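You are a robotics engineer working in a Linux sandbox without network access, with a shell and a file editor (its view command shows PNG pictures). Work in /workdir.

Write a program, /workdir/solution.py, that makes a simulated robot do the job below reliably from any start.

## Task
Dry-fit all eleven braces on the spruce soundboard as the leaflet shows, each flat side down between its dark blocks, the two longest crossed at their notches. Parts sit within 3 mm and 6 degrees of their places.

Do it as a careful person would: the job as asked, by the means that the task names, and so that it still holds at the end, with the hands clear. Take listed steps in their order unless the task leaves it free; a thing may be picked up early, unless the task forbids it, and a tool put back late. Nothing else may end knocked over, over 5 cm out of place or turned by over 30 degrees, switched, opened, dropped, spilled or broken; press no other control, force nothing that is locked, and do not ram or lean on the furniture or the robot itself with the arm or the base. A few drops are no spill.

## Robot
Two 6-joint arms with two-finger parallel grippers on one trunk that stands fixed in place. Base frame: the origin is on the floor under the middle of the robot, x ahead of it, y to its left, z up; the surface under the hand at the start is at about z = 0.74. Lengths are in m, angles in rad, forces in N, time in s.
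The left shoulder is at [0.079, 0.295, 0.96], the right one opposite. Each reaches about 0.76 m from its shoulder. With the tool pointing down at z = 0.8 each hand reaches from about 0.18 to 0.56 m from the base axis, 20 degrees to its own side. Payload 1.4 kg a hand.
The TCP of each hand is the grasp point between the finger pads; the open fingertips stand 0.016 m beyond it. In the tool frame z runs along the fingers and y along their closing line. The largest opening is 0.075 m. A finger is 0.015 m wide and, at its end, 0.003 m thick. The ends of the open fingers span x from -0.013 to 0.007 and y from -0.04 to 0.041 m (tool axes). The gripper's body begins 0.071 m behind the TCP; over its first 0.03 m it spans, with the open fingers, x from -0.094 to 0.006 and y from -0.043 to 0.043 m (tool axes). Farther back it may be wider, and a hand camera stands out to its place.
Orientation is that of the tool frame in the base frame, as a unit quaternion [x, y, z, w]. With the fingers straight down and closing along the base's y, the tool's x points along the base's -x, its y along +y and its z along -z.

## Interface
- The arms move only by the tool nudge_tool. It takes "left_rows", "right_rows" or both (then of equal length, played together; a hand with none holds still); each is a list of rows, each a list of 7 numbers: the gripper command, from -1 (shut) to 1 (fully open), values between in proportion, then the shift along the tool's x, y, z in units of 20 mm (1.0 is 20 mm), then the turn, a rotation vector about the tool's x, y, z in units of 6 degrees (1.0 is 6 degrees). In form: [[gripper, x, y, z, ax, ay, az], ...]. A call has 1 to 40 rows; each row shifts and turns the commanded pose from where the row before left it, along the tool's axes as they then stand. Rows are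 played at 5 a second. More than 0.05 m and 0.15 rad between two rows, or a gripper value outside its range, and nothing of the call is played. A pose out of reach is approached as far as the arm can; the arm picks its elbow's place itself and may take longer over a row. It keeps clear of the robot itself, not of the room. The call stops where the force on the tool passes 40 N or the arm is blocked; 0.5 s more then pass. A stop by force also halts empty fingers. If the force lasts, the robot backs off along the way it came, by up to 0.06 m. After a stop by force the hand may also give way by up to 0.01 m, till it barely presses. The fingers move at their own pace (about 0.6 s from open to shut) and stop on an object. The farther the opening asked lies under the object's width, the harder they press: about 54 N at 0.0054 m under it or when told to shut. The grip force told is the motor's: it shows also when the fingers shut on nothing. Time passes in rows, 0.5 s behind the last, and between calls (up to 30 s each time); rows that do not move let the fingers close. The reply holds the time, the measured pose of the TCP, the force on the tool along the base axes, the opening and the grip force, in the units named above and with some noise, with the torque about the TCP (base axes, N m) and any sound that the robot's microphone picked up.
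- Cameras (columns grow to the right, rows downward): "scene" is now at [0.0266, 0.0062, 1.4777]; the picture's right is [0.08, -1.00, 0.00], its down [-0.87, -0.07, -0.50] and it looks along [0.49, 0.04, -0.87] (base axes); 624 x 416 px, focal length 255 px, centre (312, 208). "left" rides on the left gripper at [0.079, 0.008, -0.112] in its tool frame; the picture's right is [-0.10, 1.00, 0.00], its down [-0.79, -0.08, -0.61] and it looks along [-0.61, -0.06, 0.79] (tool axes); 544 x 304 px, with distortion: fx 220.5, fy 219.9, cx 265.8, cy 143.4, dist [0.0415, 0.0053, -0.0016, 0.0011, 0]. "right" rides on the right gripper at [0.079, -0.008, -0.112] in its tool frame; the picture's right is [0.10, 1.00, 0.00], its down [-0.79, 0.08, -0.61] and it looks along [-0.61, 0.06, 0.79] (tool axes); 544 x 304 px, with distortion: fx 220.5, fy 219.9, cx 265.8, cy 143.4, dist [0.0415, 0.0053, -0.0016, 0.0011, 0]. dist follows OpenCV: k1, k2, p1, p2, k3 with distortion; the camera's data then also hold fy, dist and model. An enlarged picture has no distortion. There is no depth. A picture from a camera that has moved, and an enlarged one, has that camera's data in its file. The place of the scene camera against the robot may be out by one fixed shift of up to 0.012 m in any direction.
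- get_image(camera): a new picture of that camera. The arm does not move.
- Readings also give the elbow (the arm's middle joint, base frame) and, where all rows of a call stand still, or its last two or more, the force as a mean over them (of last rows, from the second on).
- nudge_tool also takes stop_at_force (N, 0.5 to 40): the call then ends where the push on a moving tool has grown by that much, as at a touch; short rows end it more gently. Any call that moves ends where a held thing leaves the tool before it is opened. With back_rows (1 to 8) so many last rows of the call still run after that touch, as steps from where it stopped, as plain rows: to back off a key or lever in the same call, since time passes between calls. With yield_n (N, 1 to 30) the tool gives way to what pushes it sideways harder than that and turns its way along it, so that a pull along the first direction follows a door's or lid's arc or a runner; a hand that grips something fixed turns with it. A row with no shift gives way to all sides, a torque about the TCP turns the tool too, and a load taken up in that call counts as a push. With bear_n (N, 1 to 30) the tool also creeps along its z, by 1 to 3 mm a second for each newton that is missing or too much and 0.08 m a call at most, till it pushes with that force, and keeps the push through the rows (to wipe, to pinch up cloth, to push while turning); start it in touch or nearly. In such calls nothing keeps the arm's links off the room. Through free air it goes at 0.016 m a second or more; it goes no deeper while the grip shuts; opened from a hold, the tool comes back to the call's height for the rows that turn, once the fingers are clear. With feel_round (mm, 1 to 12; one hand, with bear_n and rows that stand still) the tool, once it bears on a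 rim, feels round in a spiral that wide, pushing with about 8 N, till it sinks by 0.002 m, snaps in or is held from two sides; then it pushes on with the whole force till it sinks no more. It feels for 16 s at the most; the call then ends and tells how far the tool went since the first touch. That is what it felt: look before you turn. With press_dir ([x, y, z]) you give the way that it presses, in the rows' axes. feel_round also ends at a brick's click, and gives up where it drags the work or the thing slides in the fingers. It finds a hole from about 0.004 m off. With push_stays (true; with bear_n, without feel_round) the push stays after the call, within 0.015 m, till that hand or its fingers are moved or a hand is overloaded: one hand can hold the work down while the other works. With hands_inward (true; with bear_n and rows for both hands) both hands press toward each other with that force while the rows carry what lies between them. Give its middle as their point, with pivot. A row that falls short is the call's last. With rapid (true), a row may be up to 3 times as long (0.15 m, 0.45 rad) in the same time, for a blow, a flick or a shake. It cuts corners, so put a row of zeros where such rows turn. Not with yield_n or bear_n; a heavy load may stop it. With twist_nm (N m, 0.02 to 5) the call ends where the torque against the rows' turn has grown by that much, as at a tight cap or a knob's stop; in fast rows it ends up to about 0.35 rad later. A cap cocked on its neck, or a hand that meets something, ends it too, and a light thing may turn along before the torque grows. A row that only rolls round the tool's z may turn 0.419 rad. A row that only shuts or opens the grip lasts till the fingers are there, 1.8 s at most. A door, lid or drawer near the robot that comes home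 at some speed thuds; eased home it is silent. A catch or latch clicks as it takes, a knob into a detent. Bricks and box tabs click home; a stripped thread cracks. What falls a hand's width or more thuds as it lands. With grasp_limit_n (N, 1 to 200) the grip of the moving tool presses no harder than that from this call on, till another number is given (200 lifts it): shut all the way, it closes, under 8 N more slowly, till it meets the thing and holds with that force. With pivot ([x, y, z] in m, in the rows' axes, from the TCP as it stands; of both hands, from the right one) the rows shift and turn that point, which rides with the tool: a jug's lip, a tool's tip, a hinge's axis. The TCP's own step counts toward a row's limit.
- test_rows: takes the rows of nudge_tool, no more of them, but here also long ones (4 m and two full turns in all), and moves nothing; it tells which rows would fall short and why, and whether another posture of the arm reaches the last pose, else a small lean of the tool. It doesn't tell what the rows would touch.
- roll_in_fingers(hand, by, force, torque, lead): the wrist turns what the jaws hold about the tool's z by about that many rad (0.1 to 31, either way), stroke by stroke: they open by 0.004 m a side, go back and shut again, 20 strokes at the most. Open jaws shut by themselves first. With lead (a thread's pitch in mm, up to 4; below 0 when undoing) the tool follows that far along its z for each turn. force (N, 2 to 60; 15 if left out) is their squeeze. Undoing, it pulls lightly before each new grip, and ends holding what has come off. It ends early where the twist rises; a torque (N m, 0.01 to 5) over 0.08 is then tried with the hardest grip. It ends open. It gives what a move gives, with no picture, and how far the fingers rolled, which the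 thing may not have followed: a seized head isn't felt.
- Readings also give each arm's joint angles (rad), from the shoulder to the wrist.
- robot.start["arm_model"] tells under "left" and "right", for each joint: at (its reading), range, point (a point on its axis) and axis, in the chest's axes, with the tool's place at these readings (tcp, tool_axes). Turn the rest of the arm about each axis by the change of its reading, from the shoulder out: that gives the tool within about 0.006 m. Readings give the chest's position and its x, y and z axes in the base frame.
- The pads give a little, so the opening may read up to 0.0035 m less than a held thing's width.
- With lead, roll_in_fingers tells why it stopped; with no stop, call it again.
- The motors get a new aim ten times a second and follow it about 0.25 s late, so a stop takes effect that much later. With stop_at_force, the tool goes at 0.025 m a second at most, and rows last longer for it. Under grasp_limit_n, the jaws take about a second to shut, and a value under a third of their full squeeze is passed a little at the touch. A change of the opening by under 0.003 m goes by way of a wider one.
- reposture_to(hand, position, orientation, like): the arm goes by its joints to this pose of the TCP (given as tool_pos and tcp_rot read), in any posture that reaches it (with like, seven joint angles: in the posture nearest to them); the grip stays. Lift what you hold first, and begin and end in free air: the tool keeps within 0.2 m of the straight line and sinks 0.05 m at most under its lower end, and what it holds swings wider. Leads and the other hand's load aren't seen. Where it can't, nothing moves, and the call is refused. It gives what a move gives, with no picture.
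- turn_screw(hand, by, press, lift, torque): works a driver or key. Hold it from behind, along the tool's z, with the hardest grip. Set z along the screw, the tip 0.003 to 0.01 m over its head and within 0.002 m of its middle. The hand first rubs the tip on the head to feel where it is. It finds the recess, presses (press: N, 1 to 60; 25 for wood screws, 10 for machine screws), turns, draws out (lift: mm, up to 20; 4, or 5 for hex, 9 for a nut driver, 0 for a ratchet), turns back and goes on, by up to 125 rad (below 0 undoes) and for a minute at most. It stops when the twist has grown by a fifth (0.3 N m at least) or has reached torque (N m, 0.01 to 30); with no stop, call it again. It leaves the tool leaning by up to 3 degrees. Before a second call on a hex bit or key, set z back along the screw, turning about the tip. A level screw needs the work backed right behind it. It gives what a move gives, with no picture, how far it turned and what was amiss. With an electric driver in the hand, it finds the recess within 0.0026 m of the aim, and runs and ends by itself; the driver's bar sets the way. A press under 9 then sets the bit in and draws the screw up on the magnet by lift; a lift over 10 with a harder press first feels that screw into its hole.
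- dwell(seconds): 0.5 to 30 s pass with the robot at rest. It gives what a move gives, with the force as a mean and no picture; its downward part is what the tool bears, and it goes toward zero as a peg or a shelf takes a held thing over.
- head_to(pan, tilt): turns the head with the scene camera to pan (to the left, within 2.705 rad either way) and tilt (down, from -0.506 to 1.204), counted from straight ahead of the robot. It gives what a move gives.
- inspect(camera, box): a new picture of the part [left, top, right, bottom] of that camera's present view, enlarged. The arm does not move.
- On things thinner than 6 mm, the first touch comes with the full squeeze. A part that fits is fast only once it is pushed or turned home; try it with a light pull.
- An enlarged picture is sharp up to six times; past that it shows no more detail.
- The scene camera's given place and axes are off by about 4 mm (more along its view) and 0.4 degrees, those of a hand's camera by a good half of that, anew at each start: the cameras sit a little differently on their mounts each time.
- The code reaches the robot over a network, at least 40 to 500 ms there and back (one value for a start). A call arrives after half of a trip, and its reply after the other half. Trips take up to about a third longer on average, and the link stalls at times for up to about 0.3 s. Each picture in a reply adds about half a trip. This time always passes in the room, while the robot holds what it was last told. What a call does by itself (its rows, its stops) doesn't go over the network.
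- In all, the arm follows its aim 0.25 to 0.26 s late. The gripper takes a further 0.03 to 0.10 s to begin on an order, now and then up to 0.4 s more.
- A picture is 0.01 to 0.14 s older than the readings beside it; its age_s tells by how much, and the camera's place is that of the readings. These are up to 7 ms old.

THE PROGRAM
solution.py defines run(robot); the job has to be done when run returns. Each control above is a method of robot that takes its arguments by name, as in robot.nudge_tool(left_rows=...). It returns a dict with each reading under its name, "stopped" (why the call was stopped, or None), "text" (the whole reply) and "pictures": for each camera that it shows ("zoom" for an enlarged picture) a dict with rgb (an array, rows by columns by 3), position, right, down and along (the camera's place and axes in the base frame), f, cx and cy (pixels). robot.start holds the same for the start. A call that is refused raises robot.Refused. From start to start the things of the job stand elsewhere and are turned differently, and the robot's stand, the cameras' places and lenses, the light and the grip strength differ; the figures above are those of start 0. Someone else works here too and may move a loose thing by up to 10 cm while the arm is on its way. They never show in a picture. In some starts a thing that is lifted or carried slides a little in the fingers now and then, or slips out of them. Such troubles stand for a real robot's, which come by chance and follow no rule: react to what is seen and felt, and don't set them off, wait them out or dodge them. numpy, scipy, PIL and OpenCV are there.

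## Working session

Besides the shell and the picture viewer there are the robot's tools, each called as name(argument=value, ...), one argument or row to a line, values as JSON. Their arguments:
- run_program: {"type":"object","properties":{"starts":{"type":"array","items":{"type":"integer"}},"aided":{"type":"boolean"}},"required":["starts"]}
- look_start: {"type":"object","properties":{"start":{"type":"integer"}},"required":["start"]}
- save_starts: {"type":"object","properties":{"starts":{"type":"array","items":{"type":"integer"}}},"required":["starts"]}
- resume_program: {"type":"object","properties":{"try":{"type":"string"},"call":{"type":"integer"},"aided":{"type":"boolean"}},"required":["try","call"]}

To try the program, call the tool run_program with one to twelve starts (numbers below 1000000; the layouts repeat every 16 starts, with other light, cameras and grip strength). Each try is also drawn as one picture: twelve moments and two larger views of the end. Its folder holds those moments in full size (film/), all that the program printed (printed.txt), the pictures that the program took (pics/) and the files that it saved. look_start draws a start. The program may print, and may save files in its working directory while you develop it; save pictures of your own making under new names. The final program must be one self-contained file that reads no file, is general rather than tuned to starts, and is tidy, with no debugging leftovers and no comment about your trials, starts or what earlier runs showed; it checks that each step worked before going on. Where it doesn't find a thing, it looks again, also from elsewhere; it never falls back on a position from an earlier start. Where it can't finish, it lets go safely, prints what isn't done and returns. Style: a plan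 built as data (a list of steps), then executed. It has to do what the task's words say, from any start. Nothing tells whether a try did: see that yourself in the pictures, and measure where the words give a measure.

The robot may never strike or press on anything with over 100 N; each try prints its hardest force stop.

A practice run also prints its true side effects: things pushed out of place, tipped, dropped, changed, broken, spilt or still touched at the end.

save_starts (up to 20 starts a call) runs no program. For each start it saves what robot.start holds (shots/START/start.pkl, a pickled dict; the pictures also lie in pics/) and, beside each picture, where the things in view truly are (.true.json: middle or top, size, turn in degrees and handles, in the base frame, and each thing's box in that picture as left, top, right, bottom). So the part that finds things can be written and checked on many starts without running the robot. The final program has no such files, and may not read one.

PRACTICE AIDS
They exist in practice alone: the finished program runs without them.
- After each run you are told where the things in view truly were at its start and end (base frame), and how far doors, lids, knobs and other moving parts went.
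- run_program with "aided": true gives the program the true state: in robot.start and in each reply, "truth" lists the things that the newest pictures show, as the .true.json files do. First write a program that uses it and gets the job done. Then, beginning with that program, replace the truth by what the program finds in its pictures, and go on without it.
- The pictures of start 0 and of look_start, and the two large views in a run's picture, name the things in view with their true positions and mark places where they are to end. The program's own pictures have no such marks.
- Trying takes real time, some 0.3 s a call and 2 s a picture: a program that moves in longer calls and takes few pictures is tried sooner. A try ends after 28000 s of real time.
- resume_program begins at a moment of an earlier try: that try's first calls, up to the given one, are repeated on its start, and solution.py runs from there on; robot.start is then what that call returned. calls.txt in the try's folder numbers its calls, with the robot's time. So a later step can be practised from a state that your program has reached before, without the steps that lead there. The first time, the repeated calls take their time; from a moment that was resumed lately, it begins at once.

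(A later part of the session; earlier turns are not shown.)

```bash
cd /workdir && cat src/b_fit.py src/c_shapes.py
```

```text
# ---------------------------------------------------------------- fitting shapes to pictures

class Body:
    """A pose, against a parent body if there is one. With a spread (in its own axes) a fit may move it."""

    def __init__(self, local, spread=None, parent=None):
        self.prior, self.local, self.parent = local.copy(), local.copy(), parent
        self.information = None if spread is None else np.diag(1 / np.square(spread))
        self.covariance = None if spread is None else np.diag(np.square(spread))

    @property
    def T(self):
        return self.local if self.parent is None else self.parent.T @ self.local

    def as_fitted(self):
        """A new body whose prior is what the last fit left of this one."""
        body = Body(self.T)
        body.information = np.linalg.inv(self.covariance)
        return body

    def undo_fit(self):
        self.local, self.covariance = self.prior.copy(), np.linalg.inv(self.information)

    def free_links(self):
        above = [] if self.parent is None else self.parent.free_links()
        return above if self.information is None else above + [self]


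class View:
    """An undistorted picture, taken by the body camera."""

    def __init__(self, picture, camera):
        self.rgb = np.asarray(picture["rgb"]).astype(np.float32)
        self.f = picture["f"]
        self.centre = np.array([picture["cx"], picture["cy"]]) - 0.5
        self.camera = camera
        self.hidden = np.zeros(self.rgb.shape[:2], np.uint8)
        self.aligned = True  # False where the soundboard's blocks belie the camera's pose.

    @property
    def T(self):
        return self.camera.T

    def taken_by(self, camera):
        view = copy.copy(self)
        view.camera = camera
        return view

    def project(self, points):
        X = apply(inv(self.T), points)
        return self.f * X[..., :2] / np.maximum(X[..., 2:], 1e-3) + self.centre, X[..., 2]

    def rays(self, pixels):
        xy = (np.asarray(pixels, float) - self.centre) / self.f
        return np.concatenate([xy, np.ones_like(xy[..., :1])], -1) @ self.T[:3, :3].T

    def on_level(self, pixels, z):
        rays, eye = self.rays(pixels), self.T[:3, 3]
        return eye + rays * (z - eye[2]) / rays[..., 2:]

    def inside(self, pixels, margin=0.0):
        size = np.array(self.rgb.shape[1::-1]) - 1
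        return ((pixels >= margin) & (pixels <= size - margin)).all(-1)

    def sample(self, pixels, image=None):
        pixels = pixels.astype(np.float32)
        return cv2.remap(self.rgb if image is None else image, pixels[..., 0], pixels[..., 1],
                         cv2.INTER_LINEAR, borderMode=cv2.BORDER_REPLICATE)

    def paint(self, solids, grow=0):
        """Mask of convex solids, each given by its corners."""
        mask = np.zeros(self.rgb.shape[:2], np.uint8)
        to_camera, near = inv(self.T), 0.012
        for corners in solids:
            X = apply(to_camera, corners)
            front, back = X[X[:, 2] >= near], X[X[:, 2] < near]
            if not len(front):
                continue
            if len(back):
                part = (near - front[:, None, 2:]) / (back[None, :, 2:] - front[:, None, 2:])
                front = np.vstack([front, (front[:, None] + part * (back - front[:, None])).reshape(-1, 3)])
            pixels = self.f * front[:, :2] / front[:, 2:] + self.centre
            cv2.fillConvexPoly(mask, cv2.convexHull(np.round(pixels * 4).astype(np.int32)), 1, shift=2)
        return grown(mask, grow)


def grown(mask, by):
    if by < 1:
        return mask
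    return cv2.dilate(mask, cv2.getStructuringElement(cv2.MORPH_ELLIPSE, (2 * int(by) + 1,) * 2))


def lookup(mask, pixels):
    columns = np.clip(np.round(pixels[..., 0]), 0, mask.shape[1] - 1).astype(int)
    rows = np.clip(np.round(pixels[..., 1]), 0, mask.shape[0] - 1).astype(int)
    return mask[rows, columns]


def loft_edges(sections, spacing):
    """Points along the edges of a solid through convex sections: place, direction, both face normals."""
    following = np.roll(sections, -1, 1)
    faces = unit(np.cross(following[1:] - sections[:-1], sections[1:] - following[:-1]))
    cap = np.tile(unit(np.cross(*(sections[0, 1:3] - sections[0, 0]))), (1, sections.shape[1], 1))
    faces = np.concatenate([-cap, faces, cap])
    edges = []

    def add(a, b, one, other):
        length = np.linalg.norm(b - a)
        if length > 0.001 and one @ other < 0.93:
            count = max(round(length / spacing), min(4, round(length / 0.0016)), 1)
            parts = (np.arange(count) + 0.75) / (count + 0.5)
            edges.extend([a + part * (b - a), (b - a) / length, one, other] for part in parts)

    for i, j in np.ndindex(sections.shape[:2]):
        add(sections[i, j], following[i, j], faces[i, j], faces[i + 1, j])
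        if i:
            add(sections[i - 1, j], sections[i, j], faces[i, j], faces[i, j - 1])
    return np.array(edges)


def prism(outline, length):
    """The two sections of an anticlockwise (y, z) outline drawn out along x."""
    return np.array([[[end * length / 2, y, z] for y, z in outline] for end in (-1, 1)])


def moved_edges(T, edges):
    out = edges @ T[:3, :3].T
    out[:, 0] += T[:3, 3]
    return out


class Shape:
    """Something that can be fitted to pictures: convex solids, and weighted points along their edges."""
    SMEAR = (-1, 0, 1)  # Pixels along an edge over which its colours are averaged.

    def __init__(self, solids, edges):
        self.solids, self.edges, self.weights = solids, edges, np.ones(len(edges))

    def shows(self, faces, facing):
        """Which edges to look for, given their faces' normals and how many of the two face the camera."""
        return facing == 1


class Sighting:
    """The edges of one shape in one view. The shape says what its edges look like."""
    CHOICES = 3

    def __init__(self, view, shape, body, relief=None, hidden=None):
        self.view, self.shape, self.body, self.relief = view, shape, body, relief
        self.hidden = view.hidden if hidden is None else hidden
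        self.points = np.zeros((0, 3))
        self.miss = np.zeros(0)
        self.in_frame = 0

    def visible(self):
        """The edge points that should show: index, pixel, outward normal, whether lit and whether on a crease."""
        view, T, eye = self.view, self.body.T, self.view.T[:3, 3]
        edges = moved_edges(T, self.shape.edges)
        pixels, depth = view.project(edges[:, 0])
        facing = (edges[:, 2:] * (eye - edges[:, :1])).sum(2) > 0
        order = np.argsort(-3 * facing - edges[:, 2:, 2], axis=1)
        faces = np.take_along_axis(edges[:, 2:], order[..., None], 1)
        shows = self.shape.shows(faces, facing.sum(1))
        index = np.flatnonzero(shows & (depth > 0.02) & view.inside(pixels, 3))
        P, D, pixels, faces, crease = edges[index, 0], edges[index, 1], pixels[index], faces[index], facing[index].all(1)
        outward = faces[:, 1] + np.where(crease, -1, 1)[:, None] * faces[:, 0]
        across = np.cross(D, eye - P)
        normals = unit((across @ view.T[:3, :3])[:, :2]) * np.sign((across * outward).sum(1))[:, None]
        own = view.paint([apply(T, solid) for solid in self.shape.solids])
        keep = (lookup(own, pixels + 1.8 * normals) + lookup(own, pixels + 3 * normals) == 0) | crease
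        self.in_frame = keep.sum()
        for along in (-2, 0, 2):
            keep &= lookup(self.hidden, pixels + along * normals) == 0
        if self.relief is not None:
            keep &= ~self.relief.hides(P, eye)
        return index[keep], pixels[keep], normals[keep], faces[keep, 0, 2] > 0.5, crease[keep]

    def search(self, reach):
        """Finds, across each edge point, the likeliest edges within reach (pixels)."""
        index, pixels, self.normals, lit, crease = self.visible()
        self.points, self.weights = self.shape.edges[index, 0], self.shape.weights[index]
        if not len(pixels):
            return
        along = np.arange(-math.ceil(reach) - 2, math.ceil(reach) + 2.1, 0.5)
        tangents = self.normals[:, ::-1] * [1, -1]
        lines = pixels[:, None] + along[:, None] * self.normals[:, None]
        colours = np.mean([self.view.sample(lines + k * tangents[:, None]) for k in self.shape.SMEAR], 0)
        strength = self.shape.edge_strength(colours, lit[:, None], crease[:, None])
        before, middle, after = strength[:, :-2], strength[:, 1:-1], strength[:, 2:]
        peaks = np.where((middle >= before) & (middle > after), middle, 0)
        best = np.argsort(-peaks, 1)[:, :self.CHOICES]
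        before, middle, after, peaks = (np.take_along_axis(a, best, 1) for a in (before, middle, after, peaks))
        fine = np.clip(0.5 * (before - after) / np.minimum(before - 2 * middle + after, -1e-6), -0.5, 0.5)
        self.found = (pixels * self.normals).sum(1)[:, None] + along[4] + 0.5 * (best + fine)
        self.trust = np.clip(peaks, 0, 1) * np.sqrt(np.maximum(peaks, 0) / np.maximum(peaks[:, :1], 1e-6))

    def equations(self, scale):
        """Misses in pixels, their weights, the points in the world and the misses' gradients there."""
        X = apply(self.body.T, self.points)
        pixels, depth = self.view.project(X)
        misses = (pixels * self.normals).sum(1)[:, None] - self.found
        weights = self.trust / (1 + (misses / scale) ** 2) ** 2
        rows, best = np.arange(len(X)), weights.argmax(1)
        self.miss = np.where(self.trust[rows, best] > 0.15, misses[rows, best], np.inf)
        slant = -((pixels - self.view.centre) * self.normals).sum(1, keepdims=True)
        gradient = np.hstack([self.view.f * self.normals, slant]) / depth[:, None]
        return misses[rows, best], weights[rows, best] * self.weights, X, gradient @ self.view.T[:3, :3].T

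    def hits(self, within=1.0):
        return np.abs(self.miss) < within

    def share(self):
        """The part of the expected outline that was found."""
        return self.hits().sum() / (len(self.miss) + 2)

    def belied(self):
        """Whether a good stretch of the outline should show, and does not."""
        return len(self.miss) > 25 and self.hits(1.5).mean() < 0.5


def fit(sightings, reaches):
    """Moves the free bodies till the shapes' edges lie on the edges in the pictures."""
    bodies = list(dict.fromkeys(b for s in sightings for b in s.body.free_links() + s.view.camera.free_links()))
    place = {b: slice(6 * i, 6 * i + 6) for i, b in enumerate(bodies)}
    size = 6 * len(bodies)
    for reach in reaches:
        for s in sightings:
            s.search(reach)
        for scale in (0.7 * reach, 0.5 * reach, 0.4 * reach):
            H, g = np.zeros((size, size)), np.zeros(size)
            for b in bodies:
                H[place[b], place[b]] += b.information
                g[place[b]] += b.information @ offset(b.local, b.prior)
            for s in sightings:
                if not len(s.points):
                    s.miss = np.zeros(0)
                    continue
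                miss, weight, X, gradient = s.equations(scale)
                J = np.zeros((len(X), size))
                for mover, sign in ((s.body, 1), (s.view.camera, -1)):
                    for b in mover.free_links():
                        local = gradient @ b.T[:3, :3]
                        J[:, place[b]] += sign * np.hstack([local, np.cross(apply(inv(b.T), X), local)])
                weight = weight / max(1.0, scale) ** 2
                H += J.T @ (J * weight[:, None])
                g -= J.T @ (weight * miss)
            change = np.linalg.solve(H, g)
            for b in bodies:
                b.local = b.local @ motion(change[place[b]])
    covariance = np.linalg.inv(H)
    for b in bodies:
        b.covariance = covariance[place[b], place[b]]


def hunt(sightings, mover, spread):
    """Rough search, ahead of a fit, for the pose of mover that lays the shapes on the blobs they make."""
    random, spread = np.random.default_rng(0), np.asarray(spread)
    tries = random.normal(size=(4000, 6))
    tries[0] = 0
    clues = [s.shape.blobs(s.view) * (s.hidden == 0) for s in sightings]
    for stage in range(7):
        turns = Rotation.from_rotvec(tries[:, 3:] * spread[3:]).as_matrix()
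        score = -0.002 * np.square(tries).sum(1)
        for s, clue in zip(sightings, clues):
            X = apply(inv(mover.T) @ s.body.T, s.shape.middles) @ turns.transpose(0, 2, 1)
            pixels, _ = s.view.project(apply(mover.T, X + (tries[:, :3] * spread[:3])[:, None]))
            score += (lookup(clue, pixels) * s.view.inside(pixels)).mean(1)
        best = tries[np.argsort(-score)[:25]]
        tries = np.vstack([best, np.repeat(best, 32, 0) + random.normal(size=(800, 6)) * 0.35 * 0.65 ** stage])
    change = motion(best[0] * spread)
    mover.local = mover.local @ (change if mover in sightings[0].body.free_links() else inv(change))


def blurred(image, sigma):
    return cv2.GaussianBlur(image.astype(np.float32), (0, 0), sigma)

# ---------------------------------------------------------------- the kit

MM = 0.001
TABLE_Z, TRAY_Z, SOUNDBOARD_Z = 0.74, 0.75, 0.76
BLOCK_HEIGHT = 4.8 * MM


def warmth(colours):
    """How far a colour lies toward orange: more on the braces than on the spruce, least on mat and trays."""
    return np.log((colours[..., 0] + 6) / (colours[..., 2] + 6))


class BraceShape(Shape):
    """One kind of brace, given in mm. Its origin is the middle of its flat side; x points to the notch's end."""
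    END, NOTCH_AT, NOTCH_WIDTH = 6.5, 118, 9.2

    def __init__(self, name, length, width, height, taper, notch=None):
        self.name, self.notched = name, notch is not None
        self.length, self.width, self.height = length * MM, width * MM, height * MM
        stations = [(0, 0, self.END), (0.4 * taper, 0, self.END + 0.62 * (height - self.END)), (taper, 0, height)]
        if notch:
            near, far = self.NOTCH_AT - self.NOTCH_WIDTH / 2, self.NOTCH_AT + self.NOTCH_WIDTH / 2
            stations += [(near, 0, height), (near + 0.01, *notch), (far - 0.01, *notch), (far, 0, height),
                         (148, 0, height), (189.5, 0, 11), (235, 0, 14.8), (length - 20, 0, 11), (length, 0, self.END)]
        else:
            stations += [(length - x, low, high) for x, low, high in stations[::-1]]
        sections, half = [], width / 2
        for x, low, high in stations[::-1]:
            cut = 0.01 if (low, high) == notch and high < height else min(0.27 * width, 2.1)
            outline = [(-half, low), (half, low), (half, high - 1.2 * cut), (half - cut, high), (cut - half, high),
                       (-half, high - 1.2 * cut)]
            sections.append([[length / 2 - x, y, z] for y, z in outline])
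        self.sections = np.array(sections) * MM
        self.corners = self.sections.reshape(-1, 3)
        super().__init__([self.sections[i:i + 2].reshape(-1, 3) for i in range(len(sections) - 1)],
                         loft_edges(self.sections, 2 * MM))
        self.sawn = np.abs(self.edges[:, 2:, 0]).max(1) > 0.9  # The edges of the ends and of the notch's walls.
        self.weights[~self.sawn] = 0.15  # Points along one long edge share their errors.
        self.middle = np.array([0, 0, self.height / 2])
        self.ends = np.array([[-self.length / 2, 0, 0], [self.length / 2, 0, 0]])
        self.notch = self.length / 2 - self.NOTCH_AT * MM if notch else np.inf
        self.marks = np.vstack([self.ends] + [self.notch * EX for _ in range(self.notched)])
        along = np.linspace(-1, 1, 40) * (self.length / 2 - MM)
        self.middles = np.column_stack([along, 0 * along, self.top(along) / 2])

    def top(self, x):
        return np.interp(x, self.sections[:, 3, 0], self.sections[:, 3, 2])

    def across(self, quarter):
        """How wide and how high it is when rolled by so many quarter turns."""
        return (self.height, self.width) if quarter % 2 else (self.width, self.height)

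    def rolled(self, quarter):
        """Its pose, when rolled so, against the middle of the face that it then lies on."""
        R = rot(quarter * math.pi / 2 * EX)
        return pose(R, EZ * self.across(quarter)[1] / 2 - R @ self.middle)

    def ways_to_lie(self):
        """Quarter turns of roll, turn end for end, and how much less likely that is than standing."""
        return [(quarter, turn, doubt) for quarter, doubt in ((0, 0), (1, 0.02), (3, 0.02), (2, 0.04))
                for turn in ((0, math.pi) if self.notched else (0,))]

    def footing(self, T):
        """The frame of the face that it lies on at the pose T, and the quarter turns of its roll."""
        quarter = round(math.atan2(T[2, 1], T[2, 2]) / (math.pi / 2)) % 4
        return T @ inv(self.rolled(quarter)), quarter

    @staticmethod
    def blobs(view):
        warm = warmth(view.rgb) * np.clip(view.rgb[..., 0] / 90, 0, 1)
        return blurred(warm, 2.5) - blurred(warm, 14)

    def shows(self, faces, facing):
        """Sawn faces lie in the shade, so only their upper edges show well."""
        return np.where(self.sawn, (facing > 0) & (faces[:, 0, 2] > 0.5), facing == 1)

    @staticmethod
    def edge_strength(colours, lit, crease):
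        change = np.linalg.norm(colours[:, 4:-2] - colours[:, 2:-4], axis=-1)
        warm = warmth(colours)
        contrast = (colours[:, :-6, 0] + 6) / (colours[:, 6:, 0] + 6)
        warmer = (warm[:, :-6] > warm[:, 6:] + 0.05) & (contrast > 0.65 * lit) & ~crease
        brighter = contrast > np.where(crease, 1.12, 1.4)
        return np.where(warmer | brighter & lit, change / 12, brighter * 0.5 * change / (change + 30)) * (warm[:, :-6] > 0.5)


LONG_CROSS = BraceShape("long cross brace", 308, 8, 16, 46, notch=(0, 8))
SHORT_CROSS = BraceShape("short cross brace", 290, 8, 16, 46, notch=(8.4, 16))
NECK_GRAFT = BraceShape("flat neck graft", 124, 15, 9, 20)
SHOULDER_BAR = BraceShape("thick shoulder bar", 196, 12, 17, 40)
LONG_TONE = BraceShape("long tone bar", 170, 7, 15, 51)
MEDIUM_TONE = BraceShape("medium tone bar", 144, 7, 14, 43.2)
SHORT_TONE = BraceShape("short tone bar", 106, 7, 13, 31.8)
LONG_FINGER = BraceShape("long finger brace", 62, 6, 12, 18.6)
SHORT_FINGER = BraceShape("short finger brace", 47, 6, 12, 14.1)


class Slot:
    """A brace's place on the soundboard, given in mm and degrees from the board's middle; y points to the neck."""

    def __init__(self, shape, x, y, angle):
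        self.shape = shape
        self.local = pose(rot(angle * DEG * EZ), (x * MM, y * MM, 0))

    def seats(self, soundboard):
        """The poses in which a brace sits here: one without a notch fits either way round."""
        turns = (0,) if self.shape.notched else (0, math.pi)
        return [soundboard @ self.local @ pose(rot(turn * EZ)) for turn in turns]

    def blocks(self):
        """The sections of the dark blocks round the slot's ends. A finger brace's inner end has no end block."""
        outline = np.array([(0, 0), (4.5, 0), (4.5, 4.8), (1.6, 4.8), (0, 2.9)]) * MM
        finger = self.shape in (LONG_FINGER, SHORT_FINGER)
        reach, half = self.shape.length / 2, self.shape.width / 2 + (0.8 if finger else 0.55) * MM
        placed = []
        for end in (-1, 1):
            inner, outer = (-12.6 * MM, -3.5 * MM) if finger and end < 0 else (-9.4 * MM, 5.2 * MM)
            if outer > 0:
                placed.append((-end * 90, (end * (reach + 0.8 * MM), 0, 0), 2 * half))
            for side in (-1, 1):
                placed.append((90 - side * 90, (end * (reach + (inner + outer) / 2), side * half, 0), outer - inner))
        return [apply(self.local @ pose(rot(angle * DEG * EZ), at), prism(outline, length))
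                for angle, at, length in placed]


LEAFLET_ORDER = [
    Slot(LONG_CROSS, -25.47, -17.03, 45), Slot(SHORT_CROSS, 19.11, -10.70, 135),
    Slot(NECK_GRAFT, 0, 188.68, 0), Slot(SHOULDER_BAR, 0, 148.60, 0),
    Slot(LONG_TONE, -8.03, -112.70, 8), Slot(MEDIUM_TONE, 20.00, -149.76, 8), Slot(SHORT_TONE, 19.00, -185.79, 8),
    Slot(LONG_FINGER, 74.65, -16.11, 45), Slot(LONG_FINGER, -74.65, -16.11, 135),
    Slot(SHORT_FINGER, 104.04, -56.10, 45), Slot(SHORT_FINGER, -104.04, -56.10, 135),
]


class BlocksShape(Shape):
    """The dark blocks, by which the soundboard is known."""
    SMEAR = (0,)

    def __init__(self):
        blocks = [block for slot in LEAFLET_ORDER for block in slot.blocks()]
        super().__init__([block.reshape(-1, 3) for block in blocks],
                         np.vstack([loft_edges(block, 2.5 * MM) for block in blocks]))
        self.middles = np.array([solid.mean(0) for solid in self.solids])

    @staticmethod
    def blobs(view):
        red, green = view.rgb[..., 0], view.rgb[..., 1]
        around = cv2.morphologyEx(green, cv2.MORPH_CLOSE, np.ones((21, 21)))
        dark = (green < 0.55 * around) & (around > 50) & (red > 1.2 * green) & (view.hidden == 0)
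        return blurred(dark, 2.5) - blurred(dark, 10)

    @staticmethod
    def edge_strength(colours, lit, crease):
        green = colours[..., 1]
        rise = (green[:, 4:-2] - green[:, 2:-4]) / (0.12 * (green.max(1, keepdims=True) + 10))
        return rise * (green[:, :-6] < 0.75 * green[:, 6:])


class FeltShape(Shape):
    """The felt of a brace board (a tray, for short), inside its wooden rim."""
    HALF, RIM = np.array([156, 69, 0]) * MM, np.array([4, 4, 0]) * MM

    def __init__(self):
        x, y, _ = self.HALF
        sections = prism([(-y, -0.1 * MM), (y, -0.1 * MM), (y, 0), (-y, 0)], 2 * x)
        super().__init__([sections.reshape(-1, 3)], loft_edges(sections, 4 * MM))

    @staticmethod
    def edge_strength(colours, lit, crease):
        red, warm = colours[..., 0], warmth(colours)
        return (red[:, 4:-2] - red[:, 2:-4]) / 15 * (warm[:, 6:] > warm[:, :-6] + 0.1)


def pegs(holders):
    """The middles of a tray's pegs, for holders given as (brace, x, y) in mm."""
    return np.array([[x * MM + end * (shape.length / 2 - 9 * MM), y * MM + side * (shape.width / 2 + 3 * MM), 3.5 * MM]
                     for shape, x, y in holders for end in (-1, 1) for side in (-1, 1)])


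def mirrored(half, z=0.0):
    """A closed outline on the soundboard from its one half, given in mm."""
    return np.array([(x, y, z) for x, y in half] + [(-x, y, z) for x, y in half[::-1]]) * MM


BLOCKS, FELT = BlocksShape(), FeltShape()
PEG_PATTERNS = [
    pegs([(LONG_CROSS, 0, -48), (SHOULDER_BAR, 52, 0), (SHORT_FINGER, -115, 0), (LONG_FINGER, -112, 48),
          (LONG_FINGER, -10, 48), (SHORT_TONE, 93, 48)]),
    pegs([(SHORT_CROSS, 0, 48), (LONG_TONE, 62, 0), (SHORT_FINGER, -105, 0), (NECK_GRAFT, -88, -48),
          (MEDIUM_TONE, 81, -48)]),
]
SOUNDBOARD_OUTLINE = mirrored([
    (42, 224), (77, 219), (98, 208), (114, 185), (120, 152), (117, 120), (109, 85), (105, 52), (110, 20), (125, -10),
    (142, -40), (158, -80), (165, -120), (157, -155), (132, -188), (92, -210), (47, -221), (12, -225)])
BRIDGE_PLATE = mirrored([(41, -40), (77, -76)], z=2)
SOUNDHOLE = mirrored([(40 * math.sin(a), 88 + 40 * math.cos(a)) for a in np.linspace(0, math.pi, 13)], z=-2.5)
```

```bash
cd /workdir && cat src/d_survey.py
```

```text
# ---------------------------------------------------------------- finding things in the scene picture

class Grid:
    """A raster over the table, seen from above: rows run along x, columns along y."""
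    LOW, HIGH = np.array([0.1, -0.8]), np.array([0.96, 0.8])

    def __init__(self, cell):
        self.cell = cell
        self.shape = tuple(np.round((self.HIGH - self.LOW) / cell).astype(int))

    def places(self, z):
        xy = np.stack(np.indices(self.shape), -1) * self.cell + self.LOW
        return np.dstack([xy, np.full(self.shape, z)])

    def pixels(self, points):
        return ((np.asarray(points)[..., :2] - self.LOW) / self.cell)[..., ::-1]

    def photo(self, view, image, z):
        pixels, _ = view.project(self.places(z))
        return view.sample(pixels, image.astype(np.float32)) * view.inside(pixels)

    def matches(self, image, points, weights, angles):
        """For a pattern of weighted points: the best score at each cell, and the angle that gives it."""
        pad = int(np.linalg.norm(points, axis=1).max() / self.cell) + 1
        padded = np.pad(image.astype(np.float32), pad)
        best, best_angle = np.full(self.shape, -np.inf, np.float32), np.zeros(self.shape)
        for angle in angles:
            cells = np.round((points @ rot(angle * EZ).T)[:, :2] / self.cell).astype(int) + pad
            score = sum(float(weight) * padded[i:i + self.shape[0], j:j + self.shape[1]]
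                        for (i, j), weight in zip(cells, weights))
            best_angle[score > best] = angle
            best = np.maximum(best, score)
        return best, best_angle

    def peak(self, score, angle, z):
        cell = np.unravel_index(score.argmax(), self.shape)
        return pose(rot(angle[cell] * EZ), (*(np.array(cell) * self.cell + self.LOW), z))


class Relief:
    """The height of what stands on the table, by the millimetre."""
    GRID = Grid(MM)

    def __init__(self, heights):
        self.heights = heights

    @classmethod
    def level(cls):
        return cls(np.full(cls.GRID.shape, TABLE_Z, np.float32))

    def at(self, points):
        return lookup(self.heights, self.GRID.pixels(points))

    def add(self, outline, convex=True):
        """Raises the ground within an outline to the outline's highest point."""
        pixels = np.clip(self.GRID.pixels(outline), 0, np.array(self.GRID.shape[::-1]) - 2)
        (left, top), (right, bottom) = pixels.min(0).astype(int), pixels.max(0).astype(int) + 2
        part, corners = self.heights[top:bottom, left:right], np.round((pixels - [left, top]) * 8).astype(np.int32)
        patch = np.zeros_like(part)
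        cv2.fillPoly(patch, [cv2.convexHull(corners) if convex else corners], float(outline[:, 2].max()), shift=3)
        np.maximum(part, patch, out=part)

    def with_braces(self, braces):
        relief = Relief(self.heights.copy())
        for brace in braces:
            sections = apply(brace.T, brace.shape.sections)
            for one, other in zip(sections, sections[1:]):
                cuts = np.linspace(one, other, int(np.linalg.norm(other[0] - one[0]) / (8 * MM)) + 2)
                for i in range(1, len(cuts)):
                    relief.add(cuts[i - 1:i + 1].reshape(-1, 3))
        return relief

    def widened(self, by):
        return Relief(grown(self.heights, round(by / MM)))

    def hides(self, points, eye):
        steps = np.arange(1.5, 45, 1.5)[:, None] * MM
        line = points[:, None] + unit(eye - points)[:, None] * steps
        return (self.at(line) > line[..., 2] + 0.7 * MM).any(1)

    def rest(self, shape, quarter, place, yaw):
        """The pose in which a brace comes to lie at that place, on whatever is under it."""
        along = np.linspace(-0.48, 0.48, 60) * shape.length
        across = np.array([-0.25, 0.25]) * shape.across(quarter)[0]
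        level = pose(rot(yaw * EZ), place)
        ground = self.at(apply(level, along[:, None, None] * EX + across[:, None] * EY)).min(1)
        slopes = np.linspace(-0.6, 0.6, 481)
        lifts = (ground - slopes[:, None] * along).max(1)
        best = np.argmin(lifts + np.abs(slopes) * MM)
        tilted = pose(level[:3, :3] @ rot(-math.atan(slopes[best]) * EY), (place[0], place[1], lifts[best]))
        return tilted @ shape.rolled(quarter)


class Brace:
    """One brace and its pose, which is None while it is held or not found."""

    def __init__(self, shape):
        self.shape, self.T, self.held = shape, None, False
        self.last_place = None

    def solids(self):
        return [apply(self.T, solid) for solid in self.shape.solids]

    def nearest_to(self, shape, T):
        """Where it comes nearest to a shape at the pose T, seen from above: the gap, and how much higher it is there."""
        apart = (apply(self.T, self.shape.middles)[:, None] - apply(T, shape.middles)).reshape(-1, 3)
        gaps = np.linalg.norm(apart[:, :2], axis=1) - (self.shape.width + shape.width) / 2
        return gaps.min(), apart[gaps.argmin(), 2]

    def lies_on(self, other):
        gap, higher = self.nearest_to(other.shape, other.T)
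        lapped = self.shape is SHORT_CROSS and other.shape is LONG_CROSS
        return gap < 0 and higher > (-3 * MM if lapped else 3 * MM)


def resting_body(shape, T, shift=4 * MM, lift=MM):
    """A body for a brace that lies on something: free to slide and turn, less so to rise and tilt."""
    footing, quarter = shape.footing(T)
    spread = [shift, shift, lift, 30 * lift, 2 * lift / shape.length, 2 * shift / shape.length]
    return Body(shape.rolled(quarter), parent=Body(footing, spread))


def sits(shape, T, seat):
    """Whether a brace at the pose T stands upright with both ends down between the blocks of a seat."""
    misses = apply(inv(seat) @ T, shape.ends) - shape.ends
    return np.abs(misses).max() < 2.2 * MM and T[2, 2] > math.cos(8 * DEG)


def likeness(sightings):
    """From 0 to 1: how closely a brace's outline was found, with extra weight on each of its ends."""
    close = np.concatenate([1 / (1 + (s.miss / 0.9) ** 2) for s in sightings])
    along = np.concatenate([s.points[:, 0] for s in sightings]) / (sightings[0].shape.length / 2)
    unseen = 0.3 * (sum(s.in_frame for s in sightings) - len(close))
    whole = (close.sum() + 0.3 * unseen) / (len(close) + unseen + 2)
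    ends = [(close[end].sum() + 0.7 * whole) / (end.sum() + 1) for end in (along > 0.999, along < -0.999)]
    return 0.7 * whole + 0.15 * sum(ends)


def on_table(shift, turn):
    """The spread of a thing that can only slide and turn on what it lies on."""
    return [shift, shift, 1e-5, 1e-5, 1e-5, turn]


def find_soundboard(view):
    """The soundboard's rough pose, from the pattern of its blocks."""
    grid = Grid(4 * MM)
    dark = grid.photo(view, blurred(BLOCKS.blobs(view), 4), SOUNDBOARD_Z + BLOCK_HEIGHT / 2)
    ends = np.vstack([apply(slot.local, slot.shape.ends) for slot in LEAFLET_ORDER])
    score, angle = grid.matches(np.minimum(dark, 0.12), ends, np.ones(len(ends)), np.arange(0, 360, 2.5) * DEG)
    body = Body(grid.peak(score, angle, SOUNDBOARD_Z), on_table(0.05, 0.2))
    hunt([Sighting(view, BLOCKS, body)], body, on_table(4 * MM, 0.02))
    return body.T


def find_trays(view, felt):
    """The poses of the two trays, from a mask of their felt."""
    grid = Grid(4 * MM)
    felt = grid.photo(view, blurred(felt, 4), TRAY_Z)
    border = np.array([(x, y, 0) for x in np.linspace(-1, 1, 7) for y in np.linspace(-1, 1, 4)
                       if 1 in (abs(x), abs(y))])
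    margin = np.array([6, 6, 0]) * MM
    points = np.vstack([border * (FELT.HALF - margin), border * (FELT.HALF + margin)])
    score, angle = grid.matches(felt, points, np.repeat([1, -1], len(border)), np.arange(-90, 90, 2) * DEG)
    trays = []
    for _ in range(5):
        body = Body(grid.peak(score, angle, TRAY_Z), on_table(0.01, 0.05))
        score[np.linalg.norm(grid.places(TRAY_Z) - body.T[:3, 3], axis=-1) < 0.12] = -np.inf
        sighting = Sighting(view, FELT, body)
        fit([sighting], [10, 6, 3, 2])
        if sighting.share() > 0.45 and len(trays) < 2:
            trays.append(body.T)
    return trays


def tones(view, spruce):
    """How light and how warm each pixel is against samples of the spruce's colour, and whether it is greenish."""
    red, green, blue = np.moveaxis(np.log(blurred(view.rgb, 1.2) + 6) - np.log(np.median(spruce, 0) + 6), -1, 0)
    return red, red - blue, blurred(green - (red + blue) / 2, 1.5) > -0.065


def wooden_streaks(wood, explained):
    """The straight runs of unexplained wood in a mask, as pairs of end pixels."""
    depth = cv2.distanceTransform(wood & (1 - explained), cv2.DIST_L2, 5) + 0.01 * explained
    depth[[0, -1]] = depth[:, [0, -1]] = 0
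    ridge = (depth > 2.5) & (depth > cv2.dilate(depth, np.ones((5, 5))) - 0.7)
    seeds = np.random.default_rng(0).permutation(np.argwhere(ridge)[:, ::-1].astype(float))
    angles = np.arange(0, 360, 0.75) * DEG
    ways = np.column_stack([np.cos(angles), np.sin(angles)])
    streaks, half = [], len(ways) // 2

    def runs(starts, directions):
        values = lookup(depth, starts[:, None] + directions[:, None] * np.arange(0, 600, 2)[:, None])
        return values * np.cumprod(values > 0, 1) * (np.cumsum(values < 0.5, 1) < 20)

    while len(seeds):
        middle = seeds[:1]
        for _ in range(2):
            way = ways[runs(middle, ways).sum(1).reshape(2, half).sum(0).argmax()]
            across = way[::-1] * [1, -1]
            lanes = middle + np.arange(-4, 5, 2)[:, None] * across
            ends = np.array([middle[0] + w * (2 * np.nonzero(runs(lanes, w[None]) > 1.5)[1].max() + 2)
                             for w in (way, -way)])
            middle = seeds[[np.linalg.norm(seeds - ends.mean(0), axis=1).argmin()]]
        length, apart = np.linalg.norm(ends[0] - ends[1]), seeds - ends.mean(0)
        used = (np.abs(apart @ way) < length / 2 + 3) & (np.abs(apart @ across) < 6)
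        seeds = seeds[~used & (np.linalg.norm(seeds - seeds[0], axis=1) > 8)]
        if length > 30:
            streaks.append(ends)
    return streaks


class Bench:
    """What is known of the things on the table."""

    def __init__(self):
        self.scene_error = None
        self.soundboard = None
        self.trays = []
        self.braces = [Brace(slot.shape) for slot in LEAFLET_ORDER]
        self.ground, self.clear = Relief.level(), None

    def lying(self, without=None):
        return [brace for brace in self.braces if brace.T is not None and brace is not without]

    def missing(self):
        return [brace for brace in self.braces if brace.T is None and not brace.held]

    def relief(self, without=None):
        return self.ground.with_braces(self.lying(without))

    def blocks_in(self, view, body=None, hidden=None):
        """The sighting of the soundboard's blocks, less what the braces hide of them."""
        return Sighting(view, BLOCKS, body or Body(self.soundboard), Relief.level().with_braces(self.lying()), hidden)

    def seated_in(self, slot):
        """The brace that sits in a slot, or None."""
        for brace in self.lying():
            if brace.shape is slot.shape and any(sits(slot.shape, brace.T, seat) for seat in slot.seats(self.soundboard)):
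                return brace
        return None

    def loose(self):
        seated = [self.seated_in(slot) for slot in LEAFLET_ORDER]
        return [brace for brace in self.lying() if brace not in seated]

    def first_to_clear(self, brace, slot):
        """The brace that has to be put aside before this one can go into its slot, or None."""
        seat = slot.seats(self.soundboard)[0]
        crowd = [other for other in self.lying(brace) if other.lies_on(brace)]
        crowd += [other for other in self.loose() if other is not brace and other.nearest_to(slot.shape, seat)[0] < 8 * MM]
        if not crowd:
            return None
        return next((other for other in self.lying(crowd[0]) if other.lies_on(crowd[0])), crowd[0])

    def spruce_colours(self, view):
        pixels, depths = view.project(apply(self.soundboard, SOUNDBOARD_OUTLINE * 0.9))
        shows = (depths > 0) & view.inside(pixels) & (lookup(view.hidden, pixels) == 0)
        return list(lookup(blurred(view.rgb, 1.2), pixels[shows]))

    def update(self, view):
        """Takes in a scene picture of the whole table. False if the soundboard does not show in it."""
        if not self.update_soundboard(view):
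            return False
        light, warm, green = tones(view, self.spruce_colours(view))
        dull = (warm < -0.15) & (light < -0.35)
        self.trays = find_trays(view, dull & ~green)
        self.update_ground(view, mat=dull & green, paper=(warm < -0.15) & (light > -0.3), warm=warm)
        self.confirm_braces(view)
        self.find_braces(view, self.spruce_colours(view))
        return True

    def update_soundboard(self, view):
        """Finds the soundboard. The first time, its being level also tells the scene camera's own error."""
        for guess in (self.soundboard, None):
            body = Body(find_soundboard(view) if guess is None else guess, on_table(0.05, 0.2))
            sighting = self.blocks_in(view, body)
            fit([sighting], [6, 4, 3, 2, 2])
            if sighting.share() > 0.55:
                for brace in set(self.lying()) - set(self.loose()):
                    brace.T = body.T @ inv(self.soundboard) @ brace.T
                self.soundboard, self.scene_error = body.T, view.camera.local
                view.camera.information = None
                return True
        return False

    def update_ground(self, view, mat, paper, warm):
        """Builds the relief without the braces, and marks where the table is known to be clear."""
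        grid = Relief.GRID
        mat, paper = ((grid.photo(view, mask & (view.hidden == 0), TABLE_Z) > 0.5).astype(np.uint8)
                      for mask in (mat, paper))
        mat = cv2.morphologyEx(mat, cv2.MORPH_OPEN, np.ones((5, 5)))
        paper = cv2.morphologyEx(paper, cv2.MORPH_OPEN, np.ones((9, 9)))
        behind = np.cumsum(np.maximum.accumulate(grown(paper, 5), 0), 0, np.float32) * MM
        self.ground = Relief(TABLE_Z + np.minimum(4 * behind + 0.02, 0.3) * (behind > 0))
        self.ground.add(apply(self.soundboard, SOUNDBOARD_OUTLINE), convex=False)
        for T in self.trays:
            self.ground.add(apply(T, box(-FELT.HALF - FELT.RIM, FELT.HALF + FELT.RIM)))
        boards = (self.ground.heights > TABLE_Z + MM) & (behind == 0)
        _, labels, sizes, _ = cv2.connectedComponentsWithStats(
            cv2.morphologyEx(mat | boards, cv2.MORPH_CLOSE, np.ones((5, 5))))
        self.clear = (labels == 1 + sizes[1:, cv2.CC_STAT_AREA].argmax()).astype(np.uint8)
        for solid in BLOCKS.solids + [BRIDGE_PLATE]:
            self.ground.add(apply(self.soundboard, solid))
        for T in self.trays:
            patterns = [pattern * [way, way, 1] for pattern in PEG_PATTERNS for way in (1, -1)]
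            for peg in max(patterns, key=lambda p: lookup(warm > 0, view.project(apply(T, p))[0]).mean()):
                self.ground.add(apply(T, peg + box((-4, -2, 0), (4, 2, 0)) * MM))

    def wood(self, view, warm, light):
        """A mask of what has the braces' colour, and one of the parts of table and boards that have it too."""
        def region(outline):
            pixels = np.clip(view.project(apply(self.soundboard, outline))[0], -2e4, 2e4)
            return cv2.fillPoly(np.zeros(warm.shape, np.uint8), [np.round(pixels).astype(np.int32)], 1)

        spruce = region(SOUNDBOARD_OUTLINE)
        rims = grown(spruce | region(SOUNDBOARD_OUTLINE - 20 * MM * EZ), 2) & grown(1 - spruce, 8)
        for T in self.trays:
            outer = view.paint([apply(T, box(-FELT.HALF - FELT.RIM - 10 * MM * EZ, FELT.HALF + FELT.RIM))], 1)
            rims |= outer & grown(1 - view.paint([apply(T, FELT.solids[0])]), 1)
        corners = cv2.convexHull(cv2.findNonZero(self.clear))[:, 0, ::-1] * MM + Grid.LOW
        beyond = 1 - view.paint([np.column_stack([corners, np.full(len(corners), TABLE_Z)])])
        own = rims | grown(region(BRIDGE_PLATE) | region(SOUNDHOLE) | beyond, 2)
        wood = (warm > np.where(spruce, 0.08, -0.05)) & (light > np.where(spruce, -0.6, -1.1)) & (view.hidden == 0)
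        return wood.astype(np.uint8), own

    def confirm_braces(self, view):
        """Forgets the pose of each brace that is no longer where it was."""
        for brace in self.lying():
            body = resting_body(brace.shape, brace.T, lift=0.01 * MM)
            sighting = Sighting(view, brace.shape, body, self.relief(brace))
            fit([sighting], [4, 2, 2])
            brace.last_place = brace.T[:3, 3]
            brace.T = body.T if likeness([sighting]) > 0.6 else None

    def find_braces(self, view, spruce):
        """Searches a picture for the missing braces."""
        light, warm, _ = tones(view, spruce)
        wood, own = self.wood(view, warm, light)
        for least in (0.75, 0.62, 0.5):
            missing = self.missing()
            if not missing:
                return
            taken = view.paint([solid for b in self.lying() for solid in b.solids()], 1)
            found = self.candidates(view, wood, own | taken, {b.shape: None for b in missing}, loose=least < 0.7)
            for score, sighting in sorted(found, key=lambda item: -item[0]):
                brace = next((b for b in missing if b.T is None and b.shape is sighting.shape), None)
                middles = view.project(apply(sighting.body.T, sighting.shape.middles))[0]
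                if brace and score > least and lookup(taken, middles).mean() < 0.4:
                    brace.T = sighting.body.T
                    taken |= view.paint(brace.solids(), 1)

    def candidates(self, view, wood, explained, shapes, loose):
        """Tries the shapes, standing and lying, on every streak of wood of a fitting length."""
        found, relief = [], self.relief()
        for streak in wooden_streaks(wood, explained):
            for shape in shapes:
                for place, yaw in self.places_along(view, relief, streak, shape, loose):
                    for quarter, turn, doubt in shape.ways_to_lie():
                        T = relief.rest(shape, quarter, place, yaw + turn)
                        if lookup(wood, view.project(apply(T, shape.middles))[0]).mean() < 0.6:
                            continue
                        sighting = Sighting(view, shape, resting_body(shape, T), relief)
                        fit([sighting], [8, 4, 2])
                        found.append((likeness([sighting]) - doubt, sighting))
                        if found[-1][0] < 0.25:
                            break
        return found

    @staticmethod
    def places_along(view, relief, streak, shape, loose):
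        """Places and directions in which a brace would show as that streak or, if loose, share an end with it."""
        for anchor in (-1, 1) if loose else (0,):
            tried = []
            for level in (TABLE_Z, TRAY_Z, SOUNDBOARD_Z + 5 * MM):
                heights = np.full((2, 1), level)
                for _ in range(3):
                    a, b = view.on_level(streak, heights + 5 * MM)
                    spare, yaw = np.linalg.norm(b - a) - shape.length, math.atan2(b[1] - a[1], b[0] - a[0])
                    place = (a + b) / 2 + anchor * unit(b - a) * (spare / 2 - MM)
                    heights = apply(relief.rest(shape, 0, place, yaw), shape.ends)[:, 2:]
                fitting = spare > -0.55 * shape.length if loose else abs(spare) < 9 * MM
                if fitting and all(np.abs(heights - other).max() > 3 * MM for other in tried):
                    tried.append(heights)
                    yield place, yaw
```

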